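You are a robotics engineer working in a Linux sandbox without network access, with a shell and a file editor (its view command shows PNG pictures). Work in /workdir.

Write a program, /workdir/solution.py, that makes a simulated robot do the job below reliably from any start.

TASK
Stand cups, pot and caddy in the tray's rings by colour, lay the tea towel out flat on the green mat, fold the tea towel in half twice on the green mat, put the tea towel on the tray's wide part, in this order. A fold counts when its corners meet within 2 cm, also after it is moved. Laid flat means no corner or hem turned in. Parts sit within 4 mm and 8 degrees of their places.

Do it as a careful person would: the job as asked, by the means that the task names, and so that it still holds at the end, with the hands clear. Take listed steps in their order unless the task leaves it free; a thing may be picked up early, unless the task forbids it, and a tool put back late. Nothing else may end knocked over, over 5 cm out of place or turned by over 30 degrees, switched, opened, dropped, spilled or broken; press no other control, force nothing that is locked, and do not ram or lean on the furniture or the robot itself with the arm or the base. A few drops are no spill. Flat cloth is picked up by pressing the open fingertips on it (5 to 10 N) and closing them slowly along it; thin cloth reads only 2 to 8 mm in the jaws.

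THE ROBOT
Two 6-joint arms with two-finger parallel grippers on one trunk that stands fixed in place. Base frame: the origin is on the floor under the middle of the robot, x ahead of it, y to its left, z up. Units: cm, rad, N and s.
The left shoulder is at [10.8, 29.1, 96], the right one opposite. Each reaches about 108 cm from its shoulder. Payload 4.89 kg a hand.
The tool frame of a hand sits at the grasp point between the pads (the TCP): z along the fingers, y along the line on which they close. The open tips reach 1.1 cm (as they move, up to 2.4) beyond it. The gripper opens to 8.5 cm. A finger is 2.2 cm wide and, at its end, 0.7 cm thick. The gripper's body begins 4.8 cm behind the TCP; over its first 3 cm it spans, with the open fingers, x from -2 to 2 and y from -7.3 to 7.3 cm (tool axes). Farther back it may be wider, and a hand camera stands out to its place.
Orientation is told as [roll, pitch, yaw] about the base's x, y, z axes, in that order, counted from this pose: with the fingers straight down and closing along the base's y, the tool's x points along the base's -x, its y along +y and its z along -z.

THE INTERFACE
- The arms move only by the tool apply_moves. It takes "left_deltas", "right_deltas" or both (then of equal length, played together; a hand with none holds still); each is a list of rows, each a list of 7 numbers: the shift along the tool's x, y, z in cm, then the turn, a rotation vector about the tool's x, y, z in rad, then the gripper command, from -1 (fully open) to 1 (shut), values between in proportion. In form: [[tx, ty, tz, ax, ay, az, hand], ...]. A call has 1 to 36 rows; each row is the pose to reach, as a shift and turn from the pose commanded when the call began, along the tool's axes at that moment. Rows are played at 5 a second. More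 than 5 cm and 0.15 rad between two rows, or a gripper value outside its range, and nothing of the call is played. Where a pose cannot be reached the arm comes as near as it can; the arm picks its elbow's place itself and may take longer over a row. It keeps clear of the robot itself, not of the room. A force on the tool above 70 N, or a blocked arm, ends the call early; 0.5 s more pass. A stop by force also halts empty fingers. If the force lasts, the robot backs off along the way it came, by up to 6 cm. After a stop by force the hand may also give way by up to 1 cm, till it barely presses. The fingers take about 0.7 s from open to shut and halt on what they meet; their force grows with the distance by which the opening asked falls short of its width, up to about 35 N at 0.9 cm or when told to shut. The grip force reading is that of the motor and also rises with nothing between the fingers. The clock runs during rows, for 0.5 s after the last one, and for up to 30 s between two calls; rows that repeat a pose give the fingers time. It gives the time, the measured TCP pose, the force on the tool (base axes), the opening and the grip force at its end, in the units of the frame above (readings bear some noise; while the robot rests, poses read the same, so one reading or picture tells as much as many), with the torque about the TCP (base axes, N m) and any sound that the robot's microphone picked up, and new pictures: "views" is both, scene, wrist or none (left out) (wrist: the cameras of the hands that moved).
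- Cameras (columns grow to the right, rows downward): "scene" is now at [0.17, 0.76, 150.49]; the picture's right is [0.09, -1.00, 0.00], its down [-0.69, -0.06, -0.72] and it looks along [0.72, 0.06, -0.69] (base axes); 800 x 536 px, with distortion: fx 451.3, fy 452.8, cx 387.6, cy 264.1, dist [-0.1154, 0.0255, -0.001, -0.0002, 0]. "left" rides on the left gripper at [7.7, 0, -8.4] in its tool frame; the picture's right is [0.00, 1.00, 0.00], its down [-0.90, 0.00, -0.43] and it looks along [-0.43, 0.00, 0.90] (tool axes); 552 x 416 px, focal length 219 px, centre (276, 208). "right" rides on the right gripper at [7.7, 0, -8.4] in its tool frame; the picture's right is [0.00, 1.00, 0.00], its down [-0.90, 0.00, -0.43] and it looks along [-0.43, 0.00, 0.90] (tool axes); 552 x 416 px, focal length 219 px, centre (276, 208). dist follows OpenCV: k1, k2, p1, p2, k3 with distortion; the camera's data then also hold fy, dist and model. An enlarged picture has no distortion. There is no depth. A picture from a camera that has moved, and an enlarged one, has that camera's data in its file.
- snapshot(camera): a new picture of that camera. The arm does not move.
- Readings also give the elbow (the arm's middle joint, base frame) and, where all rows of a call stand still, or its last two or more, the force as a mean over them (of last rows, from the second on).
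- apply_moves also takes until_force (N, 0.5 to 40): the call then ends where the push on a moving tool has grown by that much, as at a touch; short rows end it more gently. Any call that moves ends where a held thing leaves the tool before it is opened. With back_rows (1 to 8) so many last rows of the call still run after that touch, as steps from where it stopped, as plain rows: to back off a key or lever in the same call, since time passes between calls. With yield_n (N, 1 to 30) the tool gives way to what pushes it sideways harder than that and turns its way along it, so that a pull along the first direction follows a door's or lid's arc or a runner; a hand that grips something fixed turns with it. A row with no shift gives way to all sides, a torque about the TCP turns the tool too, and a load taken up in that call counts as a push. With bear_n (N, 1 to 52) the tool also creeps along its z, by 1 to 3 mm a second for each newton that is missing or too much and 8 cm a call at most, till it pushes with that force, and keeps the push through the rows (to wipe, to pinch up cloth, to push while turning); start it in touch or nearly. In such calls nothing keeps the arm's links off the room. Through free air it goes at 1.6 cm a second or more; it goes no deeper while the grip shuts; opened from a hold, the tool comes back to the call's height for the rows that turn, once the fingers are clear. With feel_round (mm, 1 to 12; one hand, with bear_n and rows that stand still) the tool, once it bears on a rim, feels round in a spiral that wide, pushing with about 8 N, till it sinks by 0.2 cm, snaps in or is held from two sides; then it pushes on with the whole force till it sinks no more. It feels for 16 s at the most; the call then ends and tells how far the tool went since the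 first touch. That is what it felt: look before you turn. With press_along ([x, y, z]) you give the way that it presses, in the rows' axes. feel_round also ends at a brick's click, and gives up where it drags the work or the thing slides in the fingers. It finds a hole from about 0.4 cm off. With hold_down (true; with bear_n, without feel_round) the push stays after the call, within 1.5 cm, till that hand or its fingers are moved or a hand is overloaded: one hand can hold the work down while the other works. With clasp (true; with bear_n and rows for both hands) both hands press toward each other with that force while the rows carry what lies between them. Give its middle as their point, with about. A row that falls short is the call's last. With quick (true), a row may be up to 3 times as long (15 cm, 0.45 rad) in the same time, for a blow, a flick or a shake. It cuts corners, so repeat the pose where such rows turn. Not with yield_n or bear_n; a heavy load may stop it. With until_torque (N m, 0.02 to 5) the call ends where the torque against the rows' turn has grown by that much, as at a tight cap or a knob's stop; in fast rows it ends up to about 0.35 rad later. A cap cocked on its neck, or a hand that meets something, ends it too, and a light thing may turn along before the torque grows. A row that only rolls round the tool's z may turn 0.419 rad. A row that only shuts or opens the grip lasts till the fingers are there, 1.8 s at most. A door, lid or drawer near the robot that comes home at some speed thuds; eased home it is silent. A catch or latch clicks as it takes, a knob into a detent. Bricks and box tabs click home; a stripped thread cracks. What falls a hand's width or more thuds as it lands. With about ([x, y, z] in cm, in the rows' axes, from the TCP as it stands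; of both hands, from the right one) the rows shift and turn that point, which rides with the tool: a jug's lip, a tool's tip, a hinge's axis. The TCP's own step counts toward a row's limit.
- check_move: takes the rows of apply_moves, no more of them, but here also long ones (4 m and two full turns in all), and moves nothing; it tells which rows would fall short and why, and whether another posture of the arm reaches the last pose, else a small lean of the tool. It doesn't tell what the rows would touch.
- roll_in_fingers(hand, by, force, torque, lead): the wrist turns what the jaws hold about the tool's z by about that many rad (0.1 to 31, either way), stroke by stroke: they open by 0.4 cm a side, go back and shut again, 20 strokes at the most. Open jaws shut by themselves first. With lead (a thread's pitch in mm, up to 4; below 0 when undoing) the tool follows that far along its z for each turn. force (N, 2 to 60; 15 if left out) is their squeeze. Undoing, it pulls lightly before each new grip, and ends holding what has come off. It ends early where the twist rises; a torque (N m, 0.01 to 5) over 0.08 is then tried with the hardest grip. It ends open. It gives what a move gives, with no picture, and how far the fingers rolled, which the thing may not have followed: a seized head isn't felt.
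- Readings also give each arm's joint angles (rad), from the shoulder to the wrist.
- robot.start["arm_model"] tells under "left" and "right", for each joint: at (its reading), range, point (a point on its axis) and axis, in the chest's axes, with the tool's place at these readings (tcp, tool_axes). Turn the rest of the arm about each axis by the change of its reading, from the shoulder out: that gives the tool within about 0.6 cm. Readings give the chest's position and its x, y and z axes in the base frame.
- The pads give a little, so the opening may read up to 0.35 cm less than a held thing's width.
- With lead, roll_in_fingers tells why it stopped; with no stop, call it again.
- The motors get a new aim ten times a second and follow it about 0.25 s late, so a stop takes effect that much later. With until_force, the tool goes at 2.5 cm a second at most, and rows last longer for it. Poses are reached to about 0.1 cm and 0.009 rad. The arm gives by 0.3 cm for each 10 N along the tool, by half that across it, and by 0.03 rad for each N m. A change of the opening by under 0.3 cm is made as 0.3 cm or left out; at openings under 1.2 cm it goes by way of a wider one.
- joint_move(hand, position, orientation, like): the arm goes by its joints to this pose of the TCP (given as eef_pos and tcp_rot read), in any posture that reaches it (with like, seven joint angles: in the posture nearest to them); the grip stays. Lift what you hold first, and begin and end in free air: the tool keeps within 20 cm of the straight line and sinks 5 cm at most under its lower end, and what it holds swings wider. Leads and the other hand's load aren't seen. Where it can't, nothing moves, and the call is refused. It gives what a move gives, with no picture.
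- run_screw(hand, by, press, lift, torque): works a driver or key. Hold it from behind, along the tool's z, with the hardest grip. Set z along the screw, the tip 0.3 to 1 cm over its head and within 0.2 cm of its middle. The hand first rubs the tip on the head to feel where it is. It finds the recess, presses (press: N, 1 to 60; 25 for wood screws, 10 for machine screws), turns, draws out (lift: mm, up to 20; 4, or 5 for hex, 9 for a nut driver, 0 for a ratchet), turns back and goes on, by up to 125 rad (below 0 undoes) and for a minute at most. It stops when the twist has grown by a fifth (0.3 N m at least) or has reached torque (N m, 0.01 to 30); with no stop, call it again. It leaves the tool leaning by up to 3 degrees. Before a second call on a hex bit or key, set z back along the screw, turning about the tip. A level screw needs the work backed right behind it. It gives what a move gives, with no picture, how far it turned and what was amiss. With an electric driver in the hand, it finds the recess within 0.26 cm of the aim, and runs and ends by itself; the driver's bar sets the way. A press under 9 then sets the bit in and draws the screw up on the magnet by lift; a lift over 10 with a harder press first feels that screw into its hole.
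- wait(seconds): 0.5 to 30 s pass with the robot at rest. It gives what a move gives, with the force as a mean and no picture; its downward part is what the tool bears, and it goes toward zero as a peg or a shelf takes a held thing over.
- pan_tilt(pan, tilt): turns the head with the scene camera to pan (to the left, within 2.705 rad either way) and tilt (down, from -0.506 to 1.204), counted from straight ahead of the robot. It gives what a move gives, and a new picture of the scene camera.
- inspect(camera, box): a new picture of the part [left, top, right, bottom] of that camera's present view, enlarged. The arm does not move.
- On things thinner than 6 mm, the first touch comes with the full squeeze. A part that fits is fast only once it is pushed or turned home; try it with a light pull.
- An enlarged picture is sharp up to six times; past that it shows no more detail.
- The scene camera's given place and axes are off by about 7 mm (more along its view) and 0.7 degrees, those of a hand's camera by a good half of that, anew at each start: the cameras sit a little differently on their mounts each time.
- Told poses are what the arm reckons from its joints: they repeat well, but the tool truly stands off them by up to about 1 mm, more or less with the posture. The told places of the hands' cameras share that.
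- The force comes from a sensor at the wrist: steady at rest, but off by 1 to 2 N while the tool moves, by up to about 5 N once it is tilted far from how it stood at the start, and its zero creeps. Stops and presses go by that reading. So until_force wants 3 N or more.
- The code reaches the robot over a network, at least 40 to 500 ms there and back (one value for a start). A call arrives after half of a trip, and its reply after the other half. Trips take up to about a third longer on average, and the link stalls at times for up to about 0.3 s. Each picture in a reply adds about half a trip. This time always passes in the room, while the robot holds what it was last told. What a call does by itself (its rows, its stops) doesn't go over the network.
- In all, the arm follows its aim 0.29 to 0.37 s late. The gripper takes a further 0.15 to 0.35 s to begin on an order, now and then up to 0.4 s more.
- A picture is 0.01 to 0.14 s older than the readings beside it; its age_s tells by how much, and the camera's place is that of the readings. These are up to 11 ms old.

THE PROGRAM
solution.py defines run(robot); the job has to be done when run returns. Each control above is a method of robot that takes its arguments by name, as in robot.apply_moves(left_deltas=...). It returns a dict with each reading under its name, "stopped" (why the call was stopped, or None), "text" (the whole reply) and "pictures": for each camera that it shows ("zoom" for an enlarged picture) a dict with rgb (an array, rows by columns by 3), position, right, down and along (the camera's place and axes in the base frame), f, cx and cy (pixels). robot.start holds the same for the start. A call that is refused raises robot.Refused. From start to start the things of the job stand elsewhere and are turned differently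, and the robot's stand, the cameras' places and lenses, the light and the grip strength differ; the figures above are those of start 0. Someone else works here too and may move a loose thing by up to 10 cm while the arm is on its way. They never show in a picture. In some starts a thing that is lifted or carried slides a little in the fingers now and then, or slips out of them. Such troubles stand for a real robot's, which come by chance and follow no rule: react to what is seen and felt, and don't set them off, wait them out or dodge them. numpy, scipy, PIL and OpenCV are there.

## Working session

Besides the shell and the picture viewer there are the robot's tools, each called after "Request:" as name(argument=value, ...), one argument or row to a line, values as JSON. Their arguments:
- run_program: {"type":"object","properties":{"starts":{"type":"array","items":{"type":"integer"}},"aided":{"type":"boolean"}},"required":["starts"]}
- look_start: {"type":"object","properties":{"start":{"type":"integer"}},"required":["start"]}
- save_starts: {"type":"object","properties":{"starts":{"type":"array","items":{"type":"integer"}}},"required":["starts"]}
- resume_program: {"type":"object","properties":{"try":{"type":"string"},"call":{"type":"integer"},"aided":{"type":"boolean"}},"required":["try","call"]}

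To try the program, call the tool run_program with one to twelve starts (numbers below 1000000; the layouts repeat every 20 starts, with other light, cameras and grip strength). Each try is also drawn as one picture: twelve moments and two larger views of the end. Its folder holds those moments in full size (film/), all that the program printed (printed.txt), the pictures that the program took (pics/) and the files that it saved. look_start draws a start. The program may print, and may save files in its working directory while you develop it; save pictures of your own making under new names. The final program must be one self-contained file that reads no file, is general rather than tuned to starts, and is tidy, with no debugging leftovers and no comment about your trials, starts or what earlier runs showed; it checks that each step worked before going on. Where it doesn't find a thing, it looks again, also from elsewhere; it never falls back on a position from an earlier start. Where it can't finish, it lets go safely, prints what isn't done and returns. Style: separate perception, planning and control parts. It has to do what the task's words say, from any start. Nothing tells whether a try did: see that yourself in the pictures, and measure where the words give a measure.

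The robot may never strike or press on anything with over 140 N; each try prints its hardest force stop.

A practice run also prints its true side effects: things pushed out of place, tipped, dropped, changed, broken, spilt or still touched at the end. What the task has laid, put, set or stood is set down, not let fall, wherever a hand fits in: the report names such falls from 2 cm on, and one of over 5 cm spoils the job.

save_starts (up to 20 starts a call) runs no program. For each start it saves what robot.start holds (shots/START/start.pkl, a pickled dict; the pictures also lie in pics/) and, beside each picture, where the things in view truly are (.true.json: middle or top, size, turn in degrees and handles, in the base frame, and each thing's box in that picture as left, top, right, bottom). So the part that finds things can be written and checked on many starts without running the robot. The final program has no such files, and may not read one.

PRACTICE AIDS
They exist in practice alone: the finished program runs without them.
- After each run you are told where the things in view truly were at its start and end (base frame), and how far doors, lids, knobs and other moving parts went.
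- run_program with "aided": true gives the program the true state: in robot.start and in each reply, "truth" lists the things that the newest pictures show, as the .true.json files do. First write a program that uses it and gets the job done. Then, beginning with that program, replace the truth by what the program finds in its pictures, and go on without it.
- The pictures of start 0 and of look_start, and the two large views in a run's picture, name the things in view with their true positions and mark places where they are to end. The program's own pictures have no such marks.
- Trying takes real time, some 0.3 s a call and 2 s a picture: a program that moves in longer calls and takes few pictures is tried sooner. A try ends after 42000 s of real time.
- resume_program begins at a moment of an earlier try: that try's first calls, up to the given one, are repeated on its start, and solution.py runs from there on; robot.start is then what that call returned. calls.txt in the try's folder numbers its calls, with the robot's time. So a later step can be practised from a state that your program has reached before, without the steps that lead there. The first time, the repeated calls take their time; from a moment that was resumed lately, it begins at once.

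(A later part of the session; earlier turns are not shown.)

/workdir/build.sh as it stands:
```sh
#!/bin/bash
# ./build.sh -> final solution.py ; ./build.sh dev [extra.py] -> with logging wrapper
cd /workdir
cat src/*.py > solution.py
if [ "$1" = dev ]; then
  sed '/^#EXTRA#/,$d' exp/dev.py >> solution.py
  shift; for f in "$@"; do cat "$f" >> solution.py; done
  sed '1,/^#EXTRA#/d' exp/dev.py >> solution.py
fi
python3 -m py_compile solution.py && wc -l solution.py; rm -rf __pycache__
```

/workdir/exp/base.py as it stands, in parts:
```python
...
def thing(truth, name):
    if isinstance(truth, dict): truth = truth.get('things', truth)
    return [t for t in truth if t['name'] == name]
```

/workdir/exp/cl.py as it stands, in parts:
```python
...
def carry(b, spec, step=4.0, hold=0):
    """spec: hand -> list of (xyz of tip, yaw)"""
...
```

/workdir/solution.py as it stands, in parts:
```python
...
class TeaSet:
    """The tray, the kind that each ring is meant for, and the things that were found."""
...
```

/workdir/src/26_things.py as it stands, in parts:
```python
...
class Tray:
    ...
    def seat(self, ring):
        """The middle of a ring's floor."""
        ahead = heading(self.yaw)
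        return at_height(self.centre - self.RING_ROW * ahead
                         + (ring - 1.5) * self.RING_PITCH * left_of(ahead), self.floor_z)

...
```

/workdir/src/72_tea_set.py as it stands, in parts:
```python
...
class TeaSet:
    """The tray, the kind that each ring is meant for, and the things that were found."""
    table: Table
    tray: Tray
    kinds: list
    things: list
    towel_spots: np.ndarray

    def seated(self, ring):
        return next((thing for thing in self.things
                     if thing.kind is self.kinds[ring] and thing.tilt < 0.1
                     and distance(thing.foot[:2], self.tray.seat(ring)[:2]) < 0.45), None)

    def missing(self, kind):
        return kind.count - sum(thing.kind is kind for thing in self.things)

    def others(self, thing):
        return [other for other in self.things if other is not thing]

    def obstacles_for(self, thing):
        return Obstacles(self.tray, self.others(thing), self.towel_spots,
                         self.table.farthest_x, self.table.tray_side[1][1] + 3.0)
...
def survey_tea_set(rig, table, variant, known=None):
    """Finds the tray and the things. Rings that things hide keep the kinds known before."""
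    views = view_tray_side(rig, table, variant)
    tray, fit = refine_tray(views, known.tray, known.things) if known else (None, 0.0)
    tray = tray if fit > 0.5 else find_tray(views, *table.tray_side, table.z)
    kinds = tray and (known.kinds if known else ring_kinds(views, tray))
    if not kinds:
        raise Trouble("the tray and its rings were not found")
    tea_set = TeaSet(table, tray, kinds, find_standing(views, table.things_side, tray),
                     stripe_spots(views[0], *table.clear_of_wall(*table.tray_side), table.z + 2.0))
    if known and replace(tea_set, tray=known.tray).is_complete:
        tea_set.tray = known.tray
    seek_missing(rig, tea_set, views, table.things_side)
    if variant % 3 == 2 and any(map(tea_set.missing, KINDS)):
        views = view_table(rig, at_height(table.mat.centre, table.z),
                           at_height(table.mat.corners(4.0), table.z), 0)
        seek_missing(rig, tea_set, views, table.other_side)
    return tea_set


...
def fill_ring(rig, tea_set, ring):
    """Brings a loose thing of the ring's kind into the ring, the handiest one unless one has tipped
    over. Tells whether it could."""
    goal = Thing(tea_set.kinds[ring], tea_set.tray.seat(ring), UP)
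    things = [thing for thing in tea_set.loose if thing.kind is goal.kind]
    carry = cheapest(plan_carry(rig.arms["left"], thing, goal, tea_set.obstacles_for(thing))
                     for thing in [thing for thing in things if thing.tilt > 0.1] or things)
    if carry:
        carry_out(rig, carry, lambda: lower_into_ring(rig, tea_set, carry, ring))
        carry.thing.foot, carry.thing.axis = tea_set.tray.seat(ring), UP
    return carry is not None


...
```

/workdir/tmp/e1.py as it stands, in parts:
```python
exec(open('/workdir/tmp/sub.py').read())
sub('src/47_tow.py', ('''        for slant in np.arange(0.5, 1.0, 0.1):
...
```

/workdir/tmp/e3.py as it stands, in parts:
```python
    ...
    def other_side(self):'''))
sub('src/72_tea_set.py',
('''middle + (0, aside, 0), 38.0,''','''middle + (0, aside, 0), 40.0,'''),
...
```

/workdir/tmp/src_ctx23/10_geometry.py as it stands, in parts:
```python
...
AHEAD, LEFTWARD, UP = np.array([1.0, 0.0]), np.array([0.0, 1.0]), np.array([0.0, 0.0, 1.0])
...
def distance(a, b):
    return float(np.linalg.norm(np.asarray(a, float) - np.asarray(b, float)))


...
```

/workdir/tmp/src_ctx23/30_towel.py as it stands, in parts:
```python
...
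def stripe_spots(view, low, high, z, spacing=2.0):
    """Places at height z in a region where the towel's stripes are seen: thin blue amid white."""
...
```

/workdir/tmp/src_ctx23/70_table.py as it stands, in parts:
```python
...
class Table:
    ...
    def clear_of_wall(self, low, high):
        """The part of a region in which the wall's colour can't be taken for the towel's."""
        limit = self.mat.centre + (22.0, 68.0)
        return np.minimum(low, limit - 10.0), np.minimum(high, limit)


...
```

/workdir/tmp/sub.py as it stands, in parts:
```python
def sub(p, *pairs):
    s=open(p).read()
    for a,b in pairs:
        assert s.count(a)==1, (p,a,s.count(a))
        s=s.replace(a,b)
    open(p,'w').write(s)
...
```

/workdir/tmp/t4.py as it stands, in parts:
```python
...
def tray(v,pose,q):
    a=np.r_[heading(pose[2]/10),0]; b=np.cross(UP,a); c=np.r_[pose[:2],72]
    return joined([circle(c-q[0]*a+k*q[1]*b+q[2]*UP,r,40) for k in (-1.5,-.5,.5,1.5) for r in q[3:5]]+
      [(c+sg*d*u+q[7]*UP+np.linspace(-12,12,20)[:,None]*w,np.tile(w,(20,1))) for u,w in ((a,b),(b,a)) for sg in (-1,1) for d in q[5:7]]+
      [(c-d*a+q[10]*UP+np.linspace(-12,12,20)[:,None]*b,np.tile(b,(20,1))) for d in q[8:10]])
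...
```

```bash
cd /workdir; python3 - <<'E'
exec(open('/workdir/tmp/sub.py').read())
sub('src/72_tea_set.py',
('''    """The tray, the kind that each ring is meant for, and the things that were found."""
''','''    """The tray, the kind that each ring is meant for, the things that were found, and the rings
    in which the hand has felt a thing come down on the floor."""
'''),
('''    towel_spots: np.ndarray

    def seated(self, ring):
        return next((thing for thing in self.things
                     if thing.kind is self.kinds[ring] and thing.tilt < 0.1
                     and distance(thing.foot[:2], self.tray.seat(ring)[:2]) < 0.45), None)
''','''    towel_spots: np.ndarray
    filled: frozenset

    def seated(self, ring):
        return next((thing for thing in self.things
                     if ring in self.filled and thing.kind is self.kinds[ring] and thing.tilt < 0.1
                     and distance(thing.foot[:2], self.tray.seat(ring)[:2]) < 0.85), None)
'''),
('''                     stripe_spots(views[0], *table.clear_of_wall(*table.tray_side), table.z + 2.0))
''','''                     stripe_spots(views[0], *table.clear_of_wall(*table.tray_side), table.z + 2.0),
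                     known.filled if known else frozenset())
'''),
('''        carry.thing.foot, carry.thing.axis = tea_set.tray.seat(ring), UP
''','''        carry.thing.foot, carry.thing.axis = tea_set.tray.seat(ring), UP
        tea_set.filled |= {ring}
'''))
E
grep -n "TeaSet(" src/*.py exp/dev.py; cat src/74_towel.py | head -150; grep -n "tea_set" src/7[4-6]*.py
```

```text
src/72_tea_set.py:88:    tea_set = TeaSet(table, tray, kinds, find_standing(views, table.things_side, tray),
exp/dev.py:114:    return TeaSet(Table(d['z'], Rectangle(**d['mat'])), Tray(**d['tray']), [K[n] for n in d['kinds']], [Thing(K[n], f, UP) for n, f in d['things']], d['spots'])


# ======================================================================================
# The job: bringing the towel onto the mat and spreading it
# ======================================================================================

def flat_middle(table):
    """Where the spread towel's middle is meant to be: on the mat's near part, in easy reach."""
    return np.array([table.near_x + 4.0 + TOWEL_WIDTH / 2, table.mat.centre[1]])


def look_at_mat(rig, table):
    """The towel as the right hand's camera sees it from above the mat; once it is spread, the head
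    checks its corners too."""
    def seen_by(camera):
        view = rig.look(camera, at_height(frame.corners(), table.z))
        return TowelView(view, table.mat, table.z, is_green)

    middle = flat_middle(table) + 1.5 * AHEAD
    rig.move({"left": [Pose([table.near_x + 5.0, table.left_y + 22.0, table.z + 24.0], -0.6)],
              "right": [rig.arms["right"].viewpoint(at_height(middle, table.z), 52.0)]})
    frame = Rectangle(middle + 2.0 * AHEAD, LEFTWARD, table.mat.length + 4, 48.0)
    towel = seen_by("right")
    if towel.is_spread():
        towel.compare_corners(seen_by("scene"))
    return towel


def draw_out(rig, table, hand, pinch):
    """Lifts the pinched towel till it hangs freely and draws it out across the mat."""
    other = HANDS[1 - HANDS.index(hand)]
    hang = math.hypot(TOWEL_LENGTH, TOWEL_WIDTH) - 3.0
    travel = hang + (7.0 if hand == "left" else 0.0)  # the table is free only on the tray's side
    last = np.array([table.near_x + 7.0, table.mat.centre[1] - SIDE[hand] * 20.5])
    turned = turn_between(pinch.ridge, TRAIL[hand])
    rig.rise([other], table.z + 20, BRISK)
    rig.park([other])
    carry_cloth(rig, {hand: [
        pinch.at(pinch.spot, table.z + 12), pinch.at(pinch.spot, table.z + hang + 1, turned / 2),
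        *(pinch.at(last + (travel - gone) * TRAIL[hand], table.z + height, turned)
          for gone, height in laying_track(hang - 1.0, travel, 1.6))]}, 4.0)
    release_cloth(rig, [hand], table.clear_z)


def find_stripes(rig, table):
    """The hand on whose side the towel lies, and its stripes as that hand sees them from close by.

    The hands look first where the head sees stripes, then over both ends of the table.
    """
    rig.park(HANDS)
    view = rig.look("scene")
    seen = {hand: stripe_spots(view, *table.clear_of_wall(*side), table.z + 2.0)
            for hand, side in zip(HANDS, (table.tray_side, table.other_side))}
    hand = "right" if len(seen["right"]) > 2 * len(seen["left"]) + 10 else "left"
    guesses = [(hand, seen[hand].mean(axis=0))] if len(seen[hand]) > 3 else []
    guesses += [("left", table.mat.centre + (-10.0, 45.0)), ("right", table.mat.centre - (10.0, 25.0))]
    for hand, middle in guesses:
        for standoff in (46.0, 30.0):
            rig.go(hand, rig.arms[hand].viewpoint(at_height(middle, table.z), standoff, 0.0, -0.2))
            spots = stripe_spots(rig.look(hand), *table.clear_of_wall(middle - 30, middle + 30),
                                 table.z + 1.0, 0.25)
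            if len(spots) < 40:
                break
            middle = spots[SIDE[hand] * (spots[:, 1] - np.median(spots[:, 1])) >= 0].mean(axis=0)
        else:
            return hand, spots
        rig.park([hand])
    raise Trouble("the towel was not found")


def fetch_towel(rig, table, tea_set, misses):
    """Brings the towel onto the mat from wherever it lies."""
    hand, spots = find_stripes(rig, table)
    pinch = plan_fetch(rig.arms, hand, spots, tea_set.obstacles_for(None), misses)
    if pinch is None:
        raise Trouble("the fingers cannot get at the towel")
    misses.places.append(pinch.spot)
    take_cloth(rig, {hand: pinch}, table.clear_z)
    draw_out(rig, table, hand, pinch)


def spread_out(rig, table, pinches, way):
    """Lifts the towel with both hands, pulls it taut and lays it out.

    Returns the way it went, or None if it turned out to be held by its diagonal. Then it is laid
    toward the robot, with its tips drawn in so that they stay on the mat.
    """
    take_cloth(rig, pinches, table.clear_z)
    hold, hang, travel, middle = Hold(pinches), TOWEL_WIDTH - 3.4, 38.0, flat_middle(table)
    hold.span -= 1.5
    carry_cloth(rig, hold.paths(hold.lifting(middle, math.pi / 2, table.z, hang + 2.8)), 4.0)
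    hold.span = pull_taut(rig, math.hypot(TOWEL_LENGTH, TOWEL_WIDTH), 0.3) - 0.5
    by_diagonal = hold.span > TOWEL_LENGTH
    way = -AHEAD if by_diagonal else way
    stations = [(middle + (gone - travel + 16.0) * way, table.z + height, math.pi / 2)
                for gone, height in laying_track(hang, travel, 2.0, 16.0)]
    carry_cloth(rig, hold.paths(stations[:1]), STEADY)
    carry_cloth(rig, hold.paths(stations[1:]), STEADY)
    if by_diagonal:
        hold.span = TOWEL_LENGTH - 1.0
        carry_cloth(rig, hold.paths(stations[-1:]), GENTLE)
    release_cloth(rig, HANDS, table.clear_z)
    return None if by_diagonal else way


def open_further(rig, table, towel, misses, ways):
    """Takes the towel on the mat by two tips if two are far enough apart, else by one.

    Returns the way in which both hands laid it out by a hem, if they did. `ways` lists that for
    the lifts so far; what has been tried several times over makes way for something else.
    """
    repeated = [way for way in ways[-2:] if way is not None]
    pinches, way = plan_spread(rig.arms, towel, table.z, misses, sum(repeated, np.zeros(2)) / 3)
    if pinches and (towel.is_open or len(ways) % 6):
        misses.places += [pinch.spot for pinch in pinches.values()]
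        return spread_out(rig, table, pinches, way)
    lift = plan_lift(rig.arms, towel, table.z, misses)
    if lift is None:
        raise Trouble("no tip of the towel is within reach")
    hand, pinch = lift
    misses.places.append(pinch.spot)
    take_cloth(rig, {hand: pinch}, table.clear_z)
    draw_out(rig, table, hand, pinch)
    return None


def free_hands(rig, table):
    """After a mishap: lets go of the towel, laying it down first if a hand has it in the air."""
    aloft = [hand for hand in HANDS if holds_cloth(rig, hand) and rig.tip(hand)[2] > table.z + 4][:1]
    release_cloth(rig, [hand for hand in HANDS if hand not in aloft and (
        holds_cloth(rig, hand) or rig.tip(hand)[2] < table.z + 6)], table.clear_z)
    for hand in aloft:
        over_table = np.maximum(rig.tip(hand)[:2], (table.near_x + 8.0, -math.inf))
        pinch = Pinch(rig.arms[hand], over_table, TRAIL[hand], 0.0, rig.pose(hand))
        try:
            draw_out(rig, table, hand, pinch)
        except Trouble:
            release_cloth(rig, [hand], table.clear_z)
src/74_towel.py:71:def fetch_towel(rig, table, tea_set, misses):
src/74_towel.py:74:    pinch = plan_fetch(rig.arms, hand, spots, tea_set.obstacles_for(None), misses)
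src/75_flat.py:104:def lay_flat(rig, table, tea_set, deadline):
src/75_flat.py:124:                fetch_towel(rig, table, tea_set, misses)
src/76_folds.py:117:def sight_tray(rig, table, tea_set):
src/76_folds.py:119:    view = rig.look("scene", at_height(tea_set.tray.footprint.corners(8.0), table.z))
src/76_folds.py:120:    if refine_tray([view], tea_set.tray, tea_set.things)[1] < 0.35:
src/76_folds.py:121:        tea_set.tray = find_tray([view], *table.tray_side, table.z) or tea_set.tray
src/76_folds.py:154:def put_on_tray(rig, table, tea_set, packet):
src/76_folds.py:156:    sight_tray(rig, table, tea_set)
src/76_folds.py:157:    tow = plan_tow(rig.arms, tea_set.obstacles_for(None), table.edge_x, packet.quadrangle.point(0, 0)[1])
src/76_folds.py:164:    if not look_at_wide_part(rig, tea_set.tray).is_folded_to(TOWEL_LENGTH / 2, TOWEL_WIDTH / 2, 1.3):
src/76_folds.py:168:def fold_onto_tray(rig, table, tea_set):
src/76_folds.py:172:        flat = lay_flat(rig, table, tea_set, deadline)
src/76_folds.py:175:            put_on_tray(rig, table, tea_set, packet)
```

```bash
cd /workdir; ./build.sh; cp solution.py tmp/solution_v2.py; awk 'length>105' solution.py | wc -l; python3 -m pyflakes solution.py 2>&1 | head
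```

```text
3126 solution.py
0
python3.13: No module named pyflakes
```

Request:
run_program(
  starts=[244,245,246,247,248,249,250,251,252,253,254,255],
  aided=false,
)

```text
start 244: the program ran to its end; ended at 769 s after 279 calls; force stops 0; side effects: none; picture: runs/056_start244/film.png
truly, at the start (base frame, cm): tea tray middle [97.4, 35.9, 73.0], turned 99.0 degrees; small tea cup middle [72.5, 15.6, 74.6], turned -98.0 degrees; small tea cup middle [93.8, 13.4, 74.6], turned -34.0 degrees; sugar pot middle [64.0, 17.7, 74.8], turned -11.0 degrees; tea caddy middle [82.2, 13.4, 74.8], turned -108.0 degrees; tea towel middle [71.1, 36.2, 73.9], its own corners [[69.7, 48.0, 72.1], [64.6, 40.0, 72.1], [78.0, 22.4, 72.1], [80.3, 28.3, 72.1]], 22% lying open; green mat top [89.0, -15.2, 72.0], turned -90.0 degrees; tray's wide part top [96.8, 39.6, 72.6], turned 99.0 degrees
truly, at the end (base frame, cm): tea tray middle [97.4, 36.4, 73.0], turned 99.0 degrees; small tea cup middle [102.3, 27.1, 75.2], turned -98.0 degrees; small tea cup middle [109.2, 28.1, 75.2], turned -15.0 degrees; sugar pot middle [95.6, 25.8, 75.4], turned -10.0 degrees; tea caddy middle [88.9, 24.8, 75.4], turned -108.0 degrees; tea towel middle [97.1, 40.4, 72.9], its own corners [[87.7, 31.9, 73.0], [88.6, 31.4, 73.0], [88.0, 32.3, 73.4], [87.8, 31.8, 72.7]], 26% lying open; green mat top [89.0, -15.2, 72.0], turned -90.0 degrees; tray's wide part top [96.8, 40.1, 72.6], turned 99.0 degrees; folded yellow t-shirt middle [73.8, -61.4, 75.1], turned 1.0 degrees; folded yellow t-shirt middle [73.5, -61.6, 73.0], turned -1.0 degrees; microfibre cloth middle [70.1, 82.9, 74.3], its own corners [[52.4, 98.7, 74.3], [54.5, 66.4, 74.3], [86.8, 67.8, 74.4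], [84.7, 100.0, 74.3]], 100% lying open
truly, parts that move: window handle turns from 0 (shut) to 90 (open) degrees: 0 at the start, 0 to 0 on the way, 0 at the end
Done.

start 245: the program ran to its end; ended at 631 s after 248 calls; force stops 0; side effects: none; picture: runs/056_start245/film.png
truly, at the start (base frame, cm): tea tray middle [93.1, 31.4, 73.0], turned 7.0 degrees; small tea cup middle [68.8, 10.7, 74.6], turned -85.0 degrees; small tea cup middle [93.3, 9.1, 74.6], turned 125.0 degrees; sugar pot middle [60.5, 11.1, 74.8], turned -106.0 degrees; tea caddy middle [81.0, 10.6, 74.8], turned -25.0 degrees; tea towel middle [65.9, 31.1, 74.0], its own corners [[63.3, 43.2, 72.3], [59.9, 34.6, 72.1], [74.6, 19.4, 72.1], [74.7, 24.1, 72.1]], 20% lying open; green mat top [84.0, -20.2, 72.0], turned -90.0 degrees; tray's wide part top [96.8, 31.8, 72.6], turned 7.0 degrees
truly, at the end (base frame, cm): tea tray middle [93.1, 31.4, 73.0], turned 7.0 degrees; small tea cup middle [84.3, 20.0, 75.2], turned -84.0 degrees; small tea cup middle [83.4, 26.8, 75.2], turned 126.0 degrees; sugar pot middle [82.6, 33.6, 75.4], turned -105.0 degrees; tea caddy middle [81.8, 40.3, 75.4], turned -25.0 degrees; tea towel middle [97.3, 31.4, 73.0], its own corners [[105.5, 21.6, 73.3], [105.1, 21.6, 72.8], [105.3, 21.7, 72.7], [104.3, 21.6, 73.7]], 26% lying open; green mat top [84.0, -20.2, 72.0], turned -90.0 degrees; tray's wide part top [96.8, 31.8, 72.6], turned 7.0 degrees; microfibre cloth middle [65.1, 77.9, 74.3], its own corners [[47.4, 93.7, 74.3], [49.5, 61.4, 74.3], [81.8, 62.8, 74.4], [79.7, 95.0, 74.3]], 100% lying open; folded yellow t-shirt middle [68.8, -66.4, 75.1], turned 1.0 degrees; folded yellow t-shirt middle [68.5, -66.6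, 73.0], turned -1.0 degrees
truly, parts that move: window handle turns from 0 (shut) to 90 (open) degrees: 0 at the start, 0 to 0 on the way, 0 at the end
Looking again: the towel is not between the fingers.
Done.

start 246: the program ran to its end; ended at 1374 s after 402 calls; force stops 0; side effects: none; picture: runs/056_start246/film.png
truly, at the start (base frame, cm): tea tray middle [92.4, 31.1, 73.0], turned 1.0 degrees; small tea cup middle [70.0, 8.7, 74.6], turned -1.0 degrees; small tea cup middle [93.9, 9.4, 74.6], turned 107.0 degrees; sugar pot middle [60.5, 14.8, 74.8], turned -98.0 degrees; tea caddy middle [82.8, 8.3, 74.8], turned 103.0 degrees; tea towel middle [63.6, 31.8, 74.1], its own corners [[62.6, 43.2, 72.1], [58.3, 35.9, 72.1], [71.6, 18.7, 72.1], [59.8, 24.8, 74.5]], 20% lying open; green mat top [84.0, -20.2, 72.0], turned -90.0 degrees; tray's wide part top [96.1, 31.2, 72.6], turned 1.0 degrees; microfibre cloth middle [65.1, 77.9, 74.3], its own corners [[47.4, 93.7, 74.3], [49.5, 61.4, 74.3], [81.8, 62.8, 74.4], [79.7, 95.0, 74.3]], 100% lying open
truly, at the end (base frame, cm): tea tray middle [92.4, 31.1, 73.0], turned 1.0 degrees; small tea cup middle [82.3, 20.8, 75.2], turned -1.0 degrees; small tea cup middle [67.9, 0.7, 74.6], turned 107.0 degrees; sugar pot middle [60.5, 14.8, 74.8], turned -98.0 degrees; tea caddy middle [82.8, 8.3, 74.8], turned 103.0 degrees; tea towel middle [63.6, 31.8, 74.1], its own corners [[62.6, 43.2, 72.1], [58.3, 35.9, 72.1], [71.6, 18.7, 72.1], [59.8, 24.8, 74.5]], 20% lying open; green mat top [84.0, -20.2, 72.0], turned -90.0 degrees; tray's wide part top [96.1, 31.2, 72.6], turned 1.0 degrees; microfibre cloth middle [65.1, 77.9, 74.3], its own corners [[47.4, 93.7, 74.3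], [49.5, 61.4, 74.3], [81.8, 62.8, 74.4], [79.7, 95.0, 74.3]], 100% lying open; folded yellow t-shirt middle [68.8, -66.4, 75.1], turned 1.0 degrees; folded yellow t-shirt middle [68.5, -66.6, 73.0], turned -1.0 degrees
Looking again: no pot was found within reach.
Looking again: no pot was found within reach.
Looking again: no pot was found within reach.
Looking again: no pot was found within reach.
Looking again: no pot was found within reach.
Looking again: no pot was found within reach.
Looking again: no pot was found within reach.
Looking again: no pot was found within reach.
Looking again: no pot was found within reach.
Looking again: no pot was found within reach.
Looking again: no pot was found within reach.
Looking again: no pot was found within reach.
Looking again: no pot was found within reach.
Looking again: no pot was found within reach.
Looking again: no pot was found within reach.
Stopped: not all of the cups, pot and caddy could be stood in their rings. Not done: stand cups, pot and caddy in their rings; spread the towel, fold it twice and put it on the tray; make sure that cups, pot and caddy still stand in their rings.

start 247: the program ran to its end; ended at 1367 s after 415 calls; force stops 0; side effects: tea sugar broken; picture: runs/056_start247/film.png
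truly, at the start (base frame, cm): tea tray middle [95.1, 30.9, 73.0], turned 3.0 degrees; small tea cup middle [71.5, 10.8, 74.6], turned -109.0 degrees; small tea cup middle [87.7, 10.7, 74.6], turned -105.0 degrees; sugar pot middle [62.3, 9.0, 74.8], turned -134.0 degrees; tea caddy middle [80.0, 8.0, 74.8], turned -83.0 degrees; tea towel middle [69.0, 34.4, 74.1], its own corners [[70.3, 47.2, 72.1], [64.3, 40.7, 72.1], [72.5, 20.5, 72.1], [73.5, 25.8, 72.1]], 21% lying open; green mat top [84.0, -20.2, 72.0], turned -90.0 degrees; tray's wide part top [98.8, 31.1, 72.6], turned 3.0 degrees
truly, at the end (base frame, cm): tea tray middle [95.1, 30.9, 73.0], turned 3.0 degrees; small tea cup middle [68.0, 0.8, 74.6], turned 88.0 degrees; small tea cup middle [85.6, 20.0, 75.2], turned -105.0 degrees; sugar pot middle [457.2, -680.4, -6001.0], turned 10.0 degrees; tea caddy middle [80.0, 8.0, 74.8], turned -83.0 degrees; tea towel middle [69.1, 34.4, 74.1], its own corners [[70.3, 47.2, 72.1], [64.3, 40.7, 72.1], [72.4, 20.5, 72.1], [73.7, 25.9, 72.1]], 21% lying open; green mat top [84.0, -20.2, 72.0], turned -90.0 degrees; tray's wide part top [98.8, 31.1, 72.6], turned 3.0 degrees; microfibre cloth middle [65.1, 77.9, 74.3], its own corners [[47.4, 93.7, 74.3], [49.5, 61.4, 74.3], [81.8, 62.8, 74.4], [79.7, 95.0, 74.3]], 100% lying open; folded yellow t-shirt middle [68.8, -66.4, 75.1], turned 1.0 degrees; folded yellow t-shirt middle [68.5, -66.6, 73.0], turned -1.0 degrees
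Looking again: stopped in row 6 (left hand): the held thing left the tool; the commanded pose is now the measured one.
Looking again: stopped in row 5 (left hand): the held thing left the tool; the commanded pose is now the measured one.
Looking again: no cup was found within reach.
Looking again: no cup was found within reach.
Looking again: stopped in row 6 (left hand): the held thing left the tool; the commanded pose is now the measured one.
Looking again: no pot was found within reach.
Looking again: no pot was found within reach.
Looking again: no pot was found within reach.
Looking again: no pot was found within reach.
Looking again: no pot was found within reach.
Looking again: no pot was found within reach.
Looking again: no pot was found within reach.
Looking again: no pot was found within reach.
Looking again: no pot was found within reach.
Looking again: no pot was found within reach.
Stopped: not all of the cups, pot and caddy could be stood in their rings. Not done: stand cups, pot and caddy in their rings; spread the towel, fold it twice and put it on the tray; make sure that cups, pot and caddy still stand in their rings.

start 248: the program ran to its end; ended at 1146 s after 451 calls; force stops 0; side effects: none; picture: runs/056_start248/film.png
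truly, at the start (base frame, cm): tea tray middle [95.0, 36.5, 73.0], turned -2.0 degrees; small tea cup middle [70.3, 14.6, 74.6], turned -85.0 degrees; small tea cup middle [91.6, 15.4, 74.6], turned -61.0 degrees; sugar pot middle [62.1, 15.7, 74.8], turned -108.0 degrees; tea caddy middle [78.6, 16.0, 74.8], turned -102.0 degrees; tea towel middle [66.1, 34.8, 73.9], its own corners [[65.0, 47.8, 72.1], [60.9, 38.8, 72.1], [73.4, 20.2, 72.1], [62.1, 32.3, 73.1]], 21% lying open; green mat top [84.0, -15.2, 72.0], turned -90.0 degrees; tray's wide part top [98.8, 36.4, 72.6], turned -2.0 degrees
truly, at the end (base frame, cm): tea tray middle [95.0, 36.5, 73.0], turned -2.0 degrees; small tea cup middle [84.4, 26.7, 75.2], turned -85.0 degrees; small tea cup middle [84.6, 33.5, 75.2], turned -62.0 degrees; sugar pot middle [85.0, 40.2, 75.4], turned -108.0 degrees; tea caddy middle [85.4, 47.1, 75.4], turned -103.0 degrees; tea towel middle [99.0, 36.4, 73.0], its own corners [[105.2, 25.5, 72.8], [105.6, 25.9, 73.0], [104.9, 25.4, 73.5], [105.1, 25.4, 72.7]], 26% lying open; green mat top [84.0, -15.2, 72.0], turned -90.0 degrees; tray's wide part top [98.8, 36.3, 72.6], turned -2.0 degrees; folded yellow t-shirt middle [68.8, -61.4, 75.1], turned 1.0 degrees; folded yellow t-shirt middle [68.5, -61.6, 73.0], turned -1.0 degrees; microfibre cloth middle [65.1, 82.9, 74.3], its own corners [[47.4, 98.7, 74.3], [49.5, 66.4, 74.3], [81.8, 67.8, 74.4], [79.7, 100.0, 74.3]], 100% lying open
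truly, parts that move: window handle turns from 0 (shut) to 90 (open) degrees: 0 at the start, 0 to 0 on the way, 0 at the end
Done.

start 249: the program ran to its end; ended at 1472 s after 586 calls; force stops 0; side effects: none; picture: runs/056_start249/film.png
truly, at the start (base frame, cm): tea tray middle [93.9, 41.1, 73.0], turned 3.0 degrees; small tea cup middle [68.6, 22.0, 74.6], turned -72.0 degrees; small tea cup middle [93.5, 18.1, 74.6], turned -96.0 degrees; sugar pot middle [60.3, 10.0, 74.8], turned -10.0 degrees; tea caddy middle [83.6, 20.4, 74.8], turned -89.0 degrees; tea towel middle [69.6, 41.0, 73.9], its own corners [[70.2, 53.2, 72.3], [64.8, 45.5, 72.1], [73.7, 26.6, 72.1], [63.7, 36.0, 72.8]], 18% lying open; green mat top [84.0, -10.2, 72.0], turned -90.0 degrees; tray's wide part top [97.7, 41.3, 72.6], turned 3.0 degrees
truly, at the end (base frame, cm): tea tray middle [93.9, 41.1, 73.0], turned 3.0 degrees; small tea cup middle [84.3, 30.2, 75.2], turned -72.0 degrees; small tea cup middle [84.0, 37.2, 75.2], turned -96.0 degrees; sugar pot middle [83.6, 44.0, 75.4], turned -9.0 degrees; tea caddy middle [83.4, 50.8, 75.4], turned -90.0 degrees; tea towel middle [98.2, 40.9, 73.0], its own corners [[105.0, 30.6, 73.6], [105.4, 30.6, 72.7], [106.1, 30.6, 72.9], [105.4, 31.2, 73.2]], 26% lying open; green mat top [84.0, -10.2, 72.0], turned -90.0 degrees; tray's wide part top [97.7, 41.3, 72.6], turned 3.0 degrees; folded yellow t-shirt middle [68.8, -56.4, 75.1], turned 1.0 degrees; folded yellow t-shirt middle [68.5, -56.6, 73.0], turned -1.0 degrees; microfibre cloth middle [65.1, 87.9, 74.3], its own corners [[47.4, 103.7, 74.3], [49.5, 71.4, 74.3], [81.7, 72.8, 74.4], [79.7, 105.1, 74.3]], 100% lying open
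truly, parts that move: window handle turns from 0 (shut) to 90 (open) degrees: 0 at the start, 0 to 0 on the way, 0 at the end
Beginning anew with the towel: the towel's corners do not meet after the second fold.
Looking again: the towel is not between the fingers.
Looking again: the towel is not between the fingers.
Beginning anew with the towel: the towel's corners do not meet after the first fold.
Done.

start 250: the program ran to its end; ended at 548 s after 230 calls; force stops 0; side effects: none; picture: runs/056_start250/film.png
truly, at the start (base frame, cm): tea tray middle [90.9, 41.0, 73.0], turned -1.0 degrees; small tea cup middle [68.2, 19.9, 74.6], turned 127.0 degrees; small tea cup middle [91.5, 19.6, 74.6], turned -125.0 degrees; sugar pot middle [58.5, 18.9, 74.8], turned 42.0 degrees; tea caddy middle [81.9, 18.2, 74.8], turned -30.0 degrees; tea towel middle [63.6, 41.1, 74.0], its own corners [[62.1, 53.9, 72.1], [58.8, 45.1, 72.1], [70.5, 28.8, 72.1], [58.1, 37.0, 73.8]], 22% lying open; green mat top [84.0, -10.2, 72.0], turned -90.0 degrees; tray's wide part top [94.6, 41.0, 72.6], turned -1.0 degrees
truly, at the end (base frame, cm): tea tray middle [90.9, 41.0, 73.0], turned -1.0 degrees; small tea cup middle [80.6, 31.0, 75.2], turned 127.0 degrees; small tea cup middle [80.7, 37.7, 75.2], turned -125.0 degrees; sugar pot middle [80.8, 44.6, 75.4], turned 37.0 degrees; tea caddy middle [80.9, 51.4, 75.4], turned -33.0 degrees; tea towel middle [94.9, 40.4, 73.0], its own corners [[102.2, 29.8, 73.3], [100.9, 29.8, 72.9], [101.7, 29.7, 72.7], [101.1, 29.7, 73.6]], 27% lying open; green mat top [84.0, -10.2, 72.0], turned -90.0 degrees; tray's wide part top [94.6, 41.0, 72.6], turned -1.0 degrees; folded yellow t-shirt middle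 [68.8, -56.4, 75.1], turned 1.0 degrees; folded yellow t-shirt middle [68.5, -56.6, 73.0], turned -1.0 degrees; microfibre cloth middle [65.1, 87.9, 74.3], its own corners [[47.4, 103.7, 74.3], [49.5, 71.4, 74.3], [81.8, 72.8, 74.4], [79.7, 105.0, 74.3]], 100% lying open
truly, parts that move: window handle turns from 0 (shut) to 90 (open) degrees: 0 at the start, 0 to 0 on the way, 0 at the end
Done.

start 251: the program ran to its end; ended at 1054 s after 406 calls; force stops 0; side effects: none; picture: runs/056_start251/film.png
truly, at the start (base frame, cm): tea tray middle [92.0, 37.3, 73.0], turned 4.0 degrees; small tea cup middle [66.8, 13.4, 74.6], turned -167.0 degrees; small tea cup middle [84.0, 16.7, 74.6], turned -153.0 degrees; sugar pot middle [54.8, 21.5, 74.8], turned -93.0 degrees; tea caddy middle [74.4, 13.0, 74.8], turned -94.0 degrees; tea towel middle [62.6, 38.7, 74.2], its own corners [[66.4, 49.4, 72.1], [59.5, 45.0, 72.1], [64.0, 23.4, 73.6], [61.5, 36.6, 77.8]], 19% lying open; green mat top [79.0, -15.2, 72.0], turned -90.0 degrees; tray's wide part top [95.7, 37.5, 72.6], turned 4.0 degrees
truly, at the end (base frame, cm): tea tray middle [92.0, 37.3, 73.0], turned 4.0 degrees; small tea cup middle [82.6, 26.4, 75.2], turned -166.0 degrees; small tea cup middle [81.9, 33.2, 75.2], turned -156.0 degrees; sugar pot middle [81.6, 40.1, 75.4], turned -112.0 degrees; tea caddy middle [81.1, 46.8, 75.4], turned -117.0 degrees; tea towel middle [95.9, 37.5, 73.0], its own corners [[103.4, 27.3, 73.3], [103.3, 27.7, 73.4], [103.1, 27.4, 73.9], [102.9, 27.3, 72.7]], 26% lying open; green mat top [79.0, -15.2, 72.0], turned -90.0 degrees; tray's wide part top [95.7, 37.5, 72.6], turned 4.0 degrees; folded yellow t-shirt middle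 [63.8, -61.4, 75.1], turned 1.0 degrees; folded yellow t-shirt middle [63.5, -61.6, 73.0], turned -1.0 degrees; microfibre cloth middle [60.1, 82.9, 74.3], its own corners [[42.4, 98.7, 74.3], [44.5, 66.4, 74.3], [76.8, 67.8, 74.4], [74.7, 100.0, 74.3]], 100% lying open
truly, parts that move: window handle turns from 0 (shut) to 90 (open) degrees: 0 at the start, 0 to 0 on the way, 0 at the end
Looking again: the towel is not between the fingers.
Looking again: the towel is not between the fingers.
Done.

start 252: the program ran to its end; ended at 3191 s after 1180 calls; force stops 0; side effects: none; picture: runs/056_start252/film.png
truly, at the start (base frame, cm): tea tray middle [92.1, 35.1, 73.0], turned -174.0 degrees; small tea cup middle [71.8, 16.8, 74.6], turned -85.0 degrees; small tea cup middle [93.1, 14.6, 74.6], turned 79.0 degrees; sugar pot middle [61.6, 15.9, 74.8], turned -38.0 degrees; tea caddy middle [79.7, 14.8, 74.8], turned -91.0 degrees; tea towel middle [64.2, 35.3, 74.0], its own corners [[63.6, 48.1, 72.2], [58.5, 40.0, 72.1], [68.4, 21.0, 72.1], [63.8, 31.2, 76.1]], 19% lying open; green mat top [84.0, -15.2, 72.0], turned -90.0 degrees; tray's wide part top [88.4, 34.7, 72.6], turned -174.0 degrees
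truly, at the end (base frame, cm): tea tray middle [92.1, 35.1, 73.0], turned -174.0 degrees; small tea cup middle [101.0, 46.4, 75.2], turned -85.0 degrees; small tea cup middle [101.7, 39.5, 75.2], turned 78.0 degrees; sugar pot middle [102.4, 32.9, 75.4], turned -39.0 degrees; tea caddy middle [103.2, 25.9, 75.4], turned -91.0 degrees; tea towel middle [83.9, -15.4, 72.3], its own corners [[95.2, -35.4, 72.1], [72.4, -36.2, 73.5], [68.3, 5.4, 72.8], [96.7, 5.3, 72.1]], 91% lying open; green mat top [84.0, -15.2, 72.0], turned -90.0 degrees; tray's wide part top [88.4, 34.7, 72.6], turned -174.0 degrees; folded yellow t-shirt middle [68.8, -61.4, 75.1], turned 1.0 degrees; folded yellow t-shirt middle [68.5, -61.6, 73.0], turned -1.0 degrees; microfibre cloth middle [65.1, 82.9, 74.3], its own corners [[47.4, 98.7, 74.3], [49.5, 66.4, 74.3], [81.8, 67.8, 74.4], [79.7, 100.0, 74.3]], 100% lying open
truly, parts that move: window handle turns from 0 (shut) to 90 (open) degrees: 0 at the start, 0 to 0 on the way, 0 at the end
Looking again: the towel is not between the fingers.
Beginning anew with the towel: the towel's corners do not meet after the second fold.
Looking again: the towel is not between the fingers.
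Beginning anew with the towel: the towel's corners do not meet after the second fold.
Beginning anew with the towel: the towel's corners do not meet after the second fold.
Looking again: the towel is not between the fingers.
Looking again: the towel is not between the fingers.
Looking again: the towel is not between the fingers.
A corner of the towel keeps curling up.
Beginning anew with the towel: the towel's corners do not meet after the second fold.
Looking again: the towel is not between the fingers.
Stopped: the towel could not be laid flat. Not done: spread the towel, fold it twice and put it on the tray; make sure that cups, pot and caddy still stand in their rings.

start 253: the program ran to its end; ended at 576 s after 216 calls; force stops 0; side effects: none; picture: runs/056_start253/film.png
truly, at the start (base frame, cm): tea tray middle [92.2, 35.3, 73.0], turned -3.0 degrees; small tea cup middle [68.4, 17.4, 74.6], turned -155.0 degrees; small tea cup middle [87.7, 14.7, 74.6], turned -93.0 degrees; sugar pot middle [58.3, 22.1, 74.8], turned -144.0 degrees; tea caddy middle [77.4, 15.3, 74.8], turned -88.0 degrees; tea towel middle [67.8, 36.7, 73.8], its own corners [[66.5, 49.4, 72.2], [62.0, 41.7, 72.1], [73.2, 22.4, 72.1], [63.9, 30.4, 74.0]], 19% lying open; green mat top [84.0, -15.2, 72.0], turned -90.0 degrees; tray's wide part top [95.9, 35.1, 72.6], turned -3.0 degrees; teapot lid middle [92.9, 75.3, 86.9], turned 110.0 degrees
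truly, at the end (base frame, cm): tea tray middle [92.0, 34.5, 73.0], turned -4.0 degrees; small tea cup middle [81.7, 31.8, 75.2], turned -156.0 degrees; small tea cup middle [81.2, 25.0, 75.2], turned -93.0 degrees; sugar pot middle [82.0, 38.4, 75.4], turned -145.0 degrees; tea caddy middle [82.7, 45.3, 75.4], turned -89.0 degrees; tea towel middle [96.2, 33.7, 73.0], its own corners [[101.9, 22.5, 73.6], [101.8, 22.6, 72.9], [102.2, 22.4, 72.7], [101.1, 22.4, 73.5]], 26% lying open; green mat top [84.0, -15.2, 72.0], turned -90.0 degrees; tray's wide part top [95.8, 34.2, 72.6], turned -4.0 degrees; folded yellow t-shirt middle [68.8, -61.4, 75.1], turned 1.0 degrees; folded yellow t-shirt middle [68.5, -61.6, 73.0], turned -1.0 degrees; microfibre cloth middle [65.1, 82.9, 74.3], its own corners [[47.4, 98.7, 74.3], [49.5, 66.4, 74.3], [81.8, 67.8, 74.4], [79.7, 100.0, 74.3]], 100% lying open
truly, parts that move: window handle turns from 0 (shut) to 90 (open) degrees: 0 at the start, 0 to 0 on the way, 0 at the end
Done.

start 254: the program ran to its end; ended at 706 s after 272 calls; force stops 0; side effects: none; picture: runs/056_start254/film.png
truly, at the start (base frame, cm): tea tray middle [97.4, 33.9, 73.0], turned -172.0 degrees; small tea cup middle [70.0, 8.6, 74.6], turned -100.0 degrees; small tea cup middle [100.8, 8.0, 74.6], turned -52.0 degrees; sugar pot middle [60.7, 8.7, 74.8], turned -104.0 degrees; tea caddy middle [83.4, 12.1, 74.8], turned -80.0 degrees; tea towel middle [64.4, 33.1, 74.2], its own corners [[65.9, 44.4, 72.1], [59.7, 38.7, 72.1], [69.9, 19.7, 72.2], [67.9, 27.8, 73.5]], 20% lying open; green mat top [84.0, -20.2, 72.0], turned -90.0 degrees; tray's wide part top [93.7, 33.4, 72.6], turned -172.0 degrees
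truly, at the end (base frame, cm): tea tray middle [97.4, 33.9, 73.0], turned -172.0 degrees; small tea cup middle [106.8, 38.7, 75.2], turned -100.0 degrees; small tea cup middle [105.9, 45.5, 75.2], turned -52.0 degrees; sugar pot middle [107.7, 32.1, 75.4], turned -100.0 degrees; tea caddy middle [108.7, 25.2, 75.4], turned 18.0 degrees; tea towel middle [93.2, 33.0, 72.9], its own corners [[101.2, 23.3, 72.7], [100.4, 23.6, 73.3], [101.7, 23.4, 73.4], [101.1, 23.4, 72.9]], 26% lying open; green mat top [84.0, -20.2, 72.0], turned -90.0 degrees; tray's wide part top [93.7, 33.4, 72.6], turned -172.0 degrees; microfibre cloth middle [65.1, 77.9, 74.3], its own corners [[47.4, 93.7, 74.3], [49.5, 61.4, 74.3], [81.8, 62.8, 74.4], [79.7, 95.0, 74.3]], 100% lying open; folded yellow t-shirt middle [68.8, -66.4, 75.1], turned 1.0 degrees; folded yellow t-shirt middle [68.5, -66.6, 73.0], turned -1.0 degrees
truly, parts that move: window handle turns from 0 (shut) to 90 (open) degrees: 0 at the start, 0 to 0 on the way, 0 at the end
Looking again: stopped in row 6 (left hand): the held thing left the tool; the commanded pose is now the measured one.
Done.

start 255: the program ran to its end; ended at 584 s after 229 calls; force stops 0; side effects: none; picture: runs/056_start255/film.png
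truly, at the start (base frame, cm): tea tray middle [91.6, 26.4, 73.0], turned 3.0 degrees; small tea cup middle [70.6, 5.5, 74.6], turned -68.0 degrees; small tea cup middle [89.1, 4.9, 74.6], turned -69.0 degrees; sugar pot middle [60.0, 4.1, 74.8], turned -88.0 degrees; tea caddy middle [81.2, 6.3, 74.8], turned -90.0 degrees; tea towel middle [66.7, 28.5, 74.0], its own corners [[68.6, 39.7, 72.1], [62.7, 33.1, 72.1], [71.3, 13.9, 72.1], [61.3, 25.7, 74.1]], 20% lying open; green mat top [84.0, -25.2, 72.0], turned -90.0 degrees; tray's wide part top [95.4, 26.6, 72.6], turned 3.0 degrees
truly, at the end (base frame, cm): tea tray middle [91.6, 26.4, 73.0], turned 3.0 degrees; small tea cup middle [81.9, 15.7, 75.2], turned -68.0 degrees; small tea cup middle [81.6, 22.6, 75.2], turned -77.0 degrees; sugar pot middle [81.4, 29.4, 75.4], turned -88.0 degrees; tea caddy middle [81.1, 36.1, 75.4], turned -90.0 degrees; tea towel middle [95.6, 26.6, 73.0], its own corners [[103.3, 16.2, 73.0], [102.3, 16.4, 72.9], [103.0, 16.3, 72.7], [102.5, 16.3, 73.4]], 26% lying open; green mat top [84.0, -25.2, 72.0], turned -90.0 degrees; tray's wide part top [95.4, 26.6, 72.6], turned 3.0 degrees; microfibre cloth middle [65.1, 72.9, 74.3], its own corners [[47.4, 88.7, 74.3], [49.5, 56.4, 74.3], [81.8, 57.8, 74.4], [79.7, 90.0, 74.3]], 100% lying open; folded yellow t-shirt middle [68.8, -71.4, 75.1], turned 1.0 degrees; folded yellow t-shirt middle [68.5, -71.6, 73.0], turned -1.0 degrees
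Done.
```

```bash
cd /workdir
ls runs/056_start246/pics | grep png | head -40 | tr '\n' ' '; cat src/24_outlines.py; grep -n "def is_white" -B12 -A10 src/*.py | head -70
```

```text
000_left.png 000_right.png 000_scene.png 002_right.png 005_scene.png 013_right.png 014_left.png 016_right.png 017_left.png 020_right.png 021_left.png 023_right.png 024_left.png 027_zoom.png 028_zoom.png 030_left.png 033_left.png 036_left.png 038_left.png 041_left.png 045_left.png 047_left.png 050_left.png 053_left.png 059_left.png 062_left.png 068_left.png 074_left.png 077_left.png 085_zoom.png 088_left.png 090_left.png 093_left.png 095_left.png 097_left.png 101_left.png 103_left.png 105_left.png 110_zoom.png 112_left.png 

# ======================================================================================
# Perception: matching the outlines of known shapes to a picture's edges
# ======================================================================================

class Edges:
    """The colour edges of a view, blurred to about `grain` cm at the distance of `near`."""

    def __init__(self, view, near, grain):
        self.view = view
        self.pixels_per_cm = view.focal[0] / distance(view.position, near)
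        blur = max(0.8, grain * self.pixels_per_cm)
        smooth = cv2.GaussianBlur(np.log(view.rgb + 25.0), (0, 0), max(0.8, blur / 2))
        dx, dy = (cv2.Sobel(smooth, cv2.CV_32F, *order) for order in ((1, 0), (0, 1)))
        tensor = np.dstack([(dx * dx + dy * dy).sum(axis=2), (dx * dx - dy * dy).sum(axis=2),
                            2 * (dx * dy).sum(axis=2)])
        self.tensor = cv2.GaussianBlur(tensor, (0, 0), blur / 2)
        noise = 1.5 * np.median(self.tensor[..., 0]) + 1e-4
        self.direction = np.float32(self.tensor[..., 1:] / (self.tensor[..., :1] + noise))

    def normals(self, points, tangents):
        step = self.view.project(points + 0.05 * tangents)[0] - self.view.project(points)[0]
        step /= np.maximum(np.linalg.norm(step, axis=-1, keepdims=True), 1e-9)
        return np.stack([-step[..., 1], step[..., 0]], axis=-1)

    @staticmethod
    def doubled(normals):
        x, y = normals[..., 0], normals[..., 1]
        return np.stack([x * x - y * y, 2 * x * y], axis=-1)

    def agreement(self, points, tangents, shifts):
        """For each shift of an outline: summed edge agreement, and how many points are seen."""
        wanted = self.doubled(self.normals(points, tangents))
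        found, seen = self.view.sample(self.direction, points + shifts[:, None])
        return ((found * wanted).sum(axis=-1) * seen).sum(axis=-1), seen.sum(axis=-1)

    def nearest(self, points, tangents, reach):
        """The strongest edge within reach across each outline point: pixel, normal, weight."""
        pixels, seen = self.view.project(points)
        normals = self.normals(points, tangents)
        offsets = np.linspace(-1, 1, 25) * max(reach * self.pixels_per_cm, 1.5)
        lines = np.float32(pixels[:, None] + offsets[:, None] * normals[:, None])
        wanted = self.doubled(normals)[:, None]
        across = (cv2.remap(self.tensor, lines, None, cv2.INTER_CUBIC)[..., 1:] * wanted).sum(-1)
        aligned = (cv2.remap(self.direction, lines, None, cv2.INTER_LINEAR) * wanted).sum(-1)
        peaks = (across >= np.roll(across, 1, axis=1)) & (across >= np.roll(across, -1, axis=1))
        peaks[:, [0, -1]] = False
        merit = peaks * np.maximum(across, 0) ** 0.25 * (1.2 - (offsets / offsets[-1]) ** 2)
        rows, best = np.arange(len(points)), np.argmax(merit, axis=1)
        weights = np.maximum(aligned[rows, best], 0) * peaks[rows, best] * seen
        return lines[rows, best], normals, weights


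def best_agreement(edge_maps, outline_in, shifts):
    """Mean agreement (-1 to 1) of an outline over several views, for each shift."""
    total, count = np.zeros(len(shifts)), np.zeros(len(shifts))
    for edges in edge_maps:
        points, tangents = outline_in(edges.view)
        if len(points):
            agreement, seen = edges.agreement(points, tangents, shifts)
            total += agreement / len(points)
            count += seen / len(points)
    return total / np.maximum(count, 0.6 * len(edge_maps))


def fit_outline(edge_maps, outline_in, moved, pose, reaches):
    """Refines a pose. outline_in(view, pose) gives the outline's points and tangents there,
    and moved(points, pose, change) the same points after a small change of the pose."""
    pose = np.array(pose, float)
    for reach in reaches:
        matches = []
        for edges in edge_maps:
            points, tangents = outline_in(edges.view, pose)
            if len(points):
                matches.append((edges, points, *edges.nearest(points, tangents, reach)))

        def misfits(change):
            parts = [weights / edges.pixels_per_cm * (normals * (
                edges.view.project(moved(points, pose, change))[0] - pixels)).sum(axis=1)
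                for edges, points, pixels, normals, weights in matches]
            return np.concatenate(parts + [0.02 * change])

        pose = pose + optimize.least_squares(misfits, np.zeros(len(pose)), loss="cauchy",
                                             f_scale=reach / 4).x
    return pose


def square_to(axis):
    """Two directions that are square to an axis and to each other."""
    first = unit(np.cross(axis, np.eye(3)[np.argmin(np.abs(axis))]))
    return np.array([first, np.cross(axis, first)])


def circles(foot, axis, rounds, count):
    """Points and tangents of circles round an axis, each given by its height and radius."""
    angles = np.arange(count) * 2 * math.pi / count
    outward = np.stack([np.cos(angles), np.sin(angles)], axis=1) @ square_to(axis)
    points = [foot + height * axis + radius * outward for height, radius in rounds]
    return np.reshape(points, (-1, 3)), np.tile(np.cross(axis, outward), (len(rounds), 1))


def silhouette(view, cloud, count):
    """Points and tangents along the outer outline of a convex cloud of points."""
    local = (cloud - view.position) @ view.axes
    if local[:, 2].min() < 1:
        return np.zeros((0, 3)), np.zeros((0, 3))
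    flat = np.float32(1000 * local[:, :2] / local[:, 2:])
    order = cv2.convexHull(flat, returnPoints=False)[:, 0]
    order = np.append(order, order[0])
    travelled = np.r_[0, np.cumsum(np.linalg.norm(np.diff(flat[order], axis=0), axis=1))]
    stations = (np.arange(count) + 0.5) * travelled[-1] / count
    piece = np.searchsorted(travelled, stations) - 1
    share = (stations - travelled[piece]) / np.diff(travelled)[piece]
    steps = np.diff(cloud[order], axis=0)[piece]
    return (cloud[order[piece]] + share[:, None] * steps,
            steps / np.linalg.norm(steps, axis=1, keepdims=True))


def joined(outlines):
    return tuple(np.concatenate(part) for part in zip(*outlines))


def directions(count):
    """Directions that are evenly spread over all of space."""
    heights, angles = 1 - (2 * np.arange(count) + 1) / count, np.arange(count) * math.pi * (3 - 5 ** 0.5)
    return at_height(np.sqrt(1 - heights ** 2)[:, None] * heading(angles).T, heights)


def square_of_shifts(reach, step, heights=(0.0,)):
    line = np.arange(-reach, reach + step / 2, step)
    return np.array(list(itertools.product(line, line, heights)))
src/20_camera.py-91-
src/20_camera.py-92-
src/20_camera.py-93-def is_blue(rgb):
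src/20_camera.py-94-    over_red, blue_over = chroma(rgb)
src/20_camera.py-95-    return (blue_over > 0.2) & (over_red > 0.1)
src/20_camera.py-96-
src/20_camera.py-97-
src/20_camera.py-98-def is_red(rgb):
src/20_camera.py-99-    over_red, blue_over = chroma(rgb)
src/20_camera.py-100-    return (over_red < -0.55) & (blue_over > -0.45)
src/20_camera.py-101-
src/20_camera.py-102-
src/20_camera.py:103:def is_white(rgb):
src/20_camera.py-104-    over_red, blue_over = chroma(rgb)
src/20_camera.py-105-    return (np.abs(over_red + 0.03) < 0.13) & (np.abs(blue_over + 0.02) < 0.15)
src/20_camera.py-106-
src/20_camera.py-107-
src/20_camera.py-108-def is_wood(rgb):
src/20_camera.py-109-    over_red, blue_over = chroma(rgb)
src/20_camera.py-110-    return (np.abs(over_red + 0.2) < 0.17) & (np.abs(blue_over + 0.42) < 0.28)
src/20_camera.py-111-
src/20_camera.py-112-
src/20_camera.py-113-def is_brownish(rgb):
```

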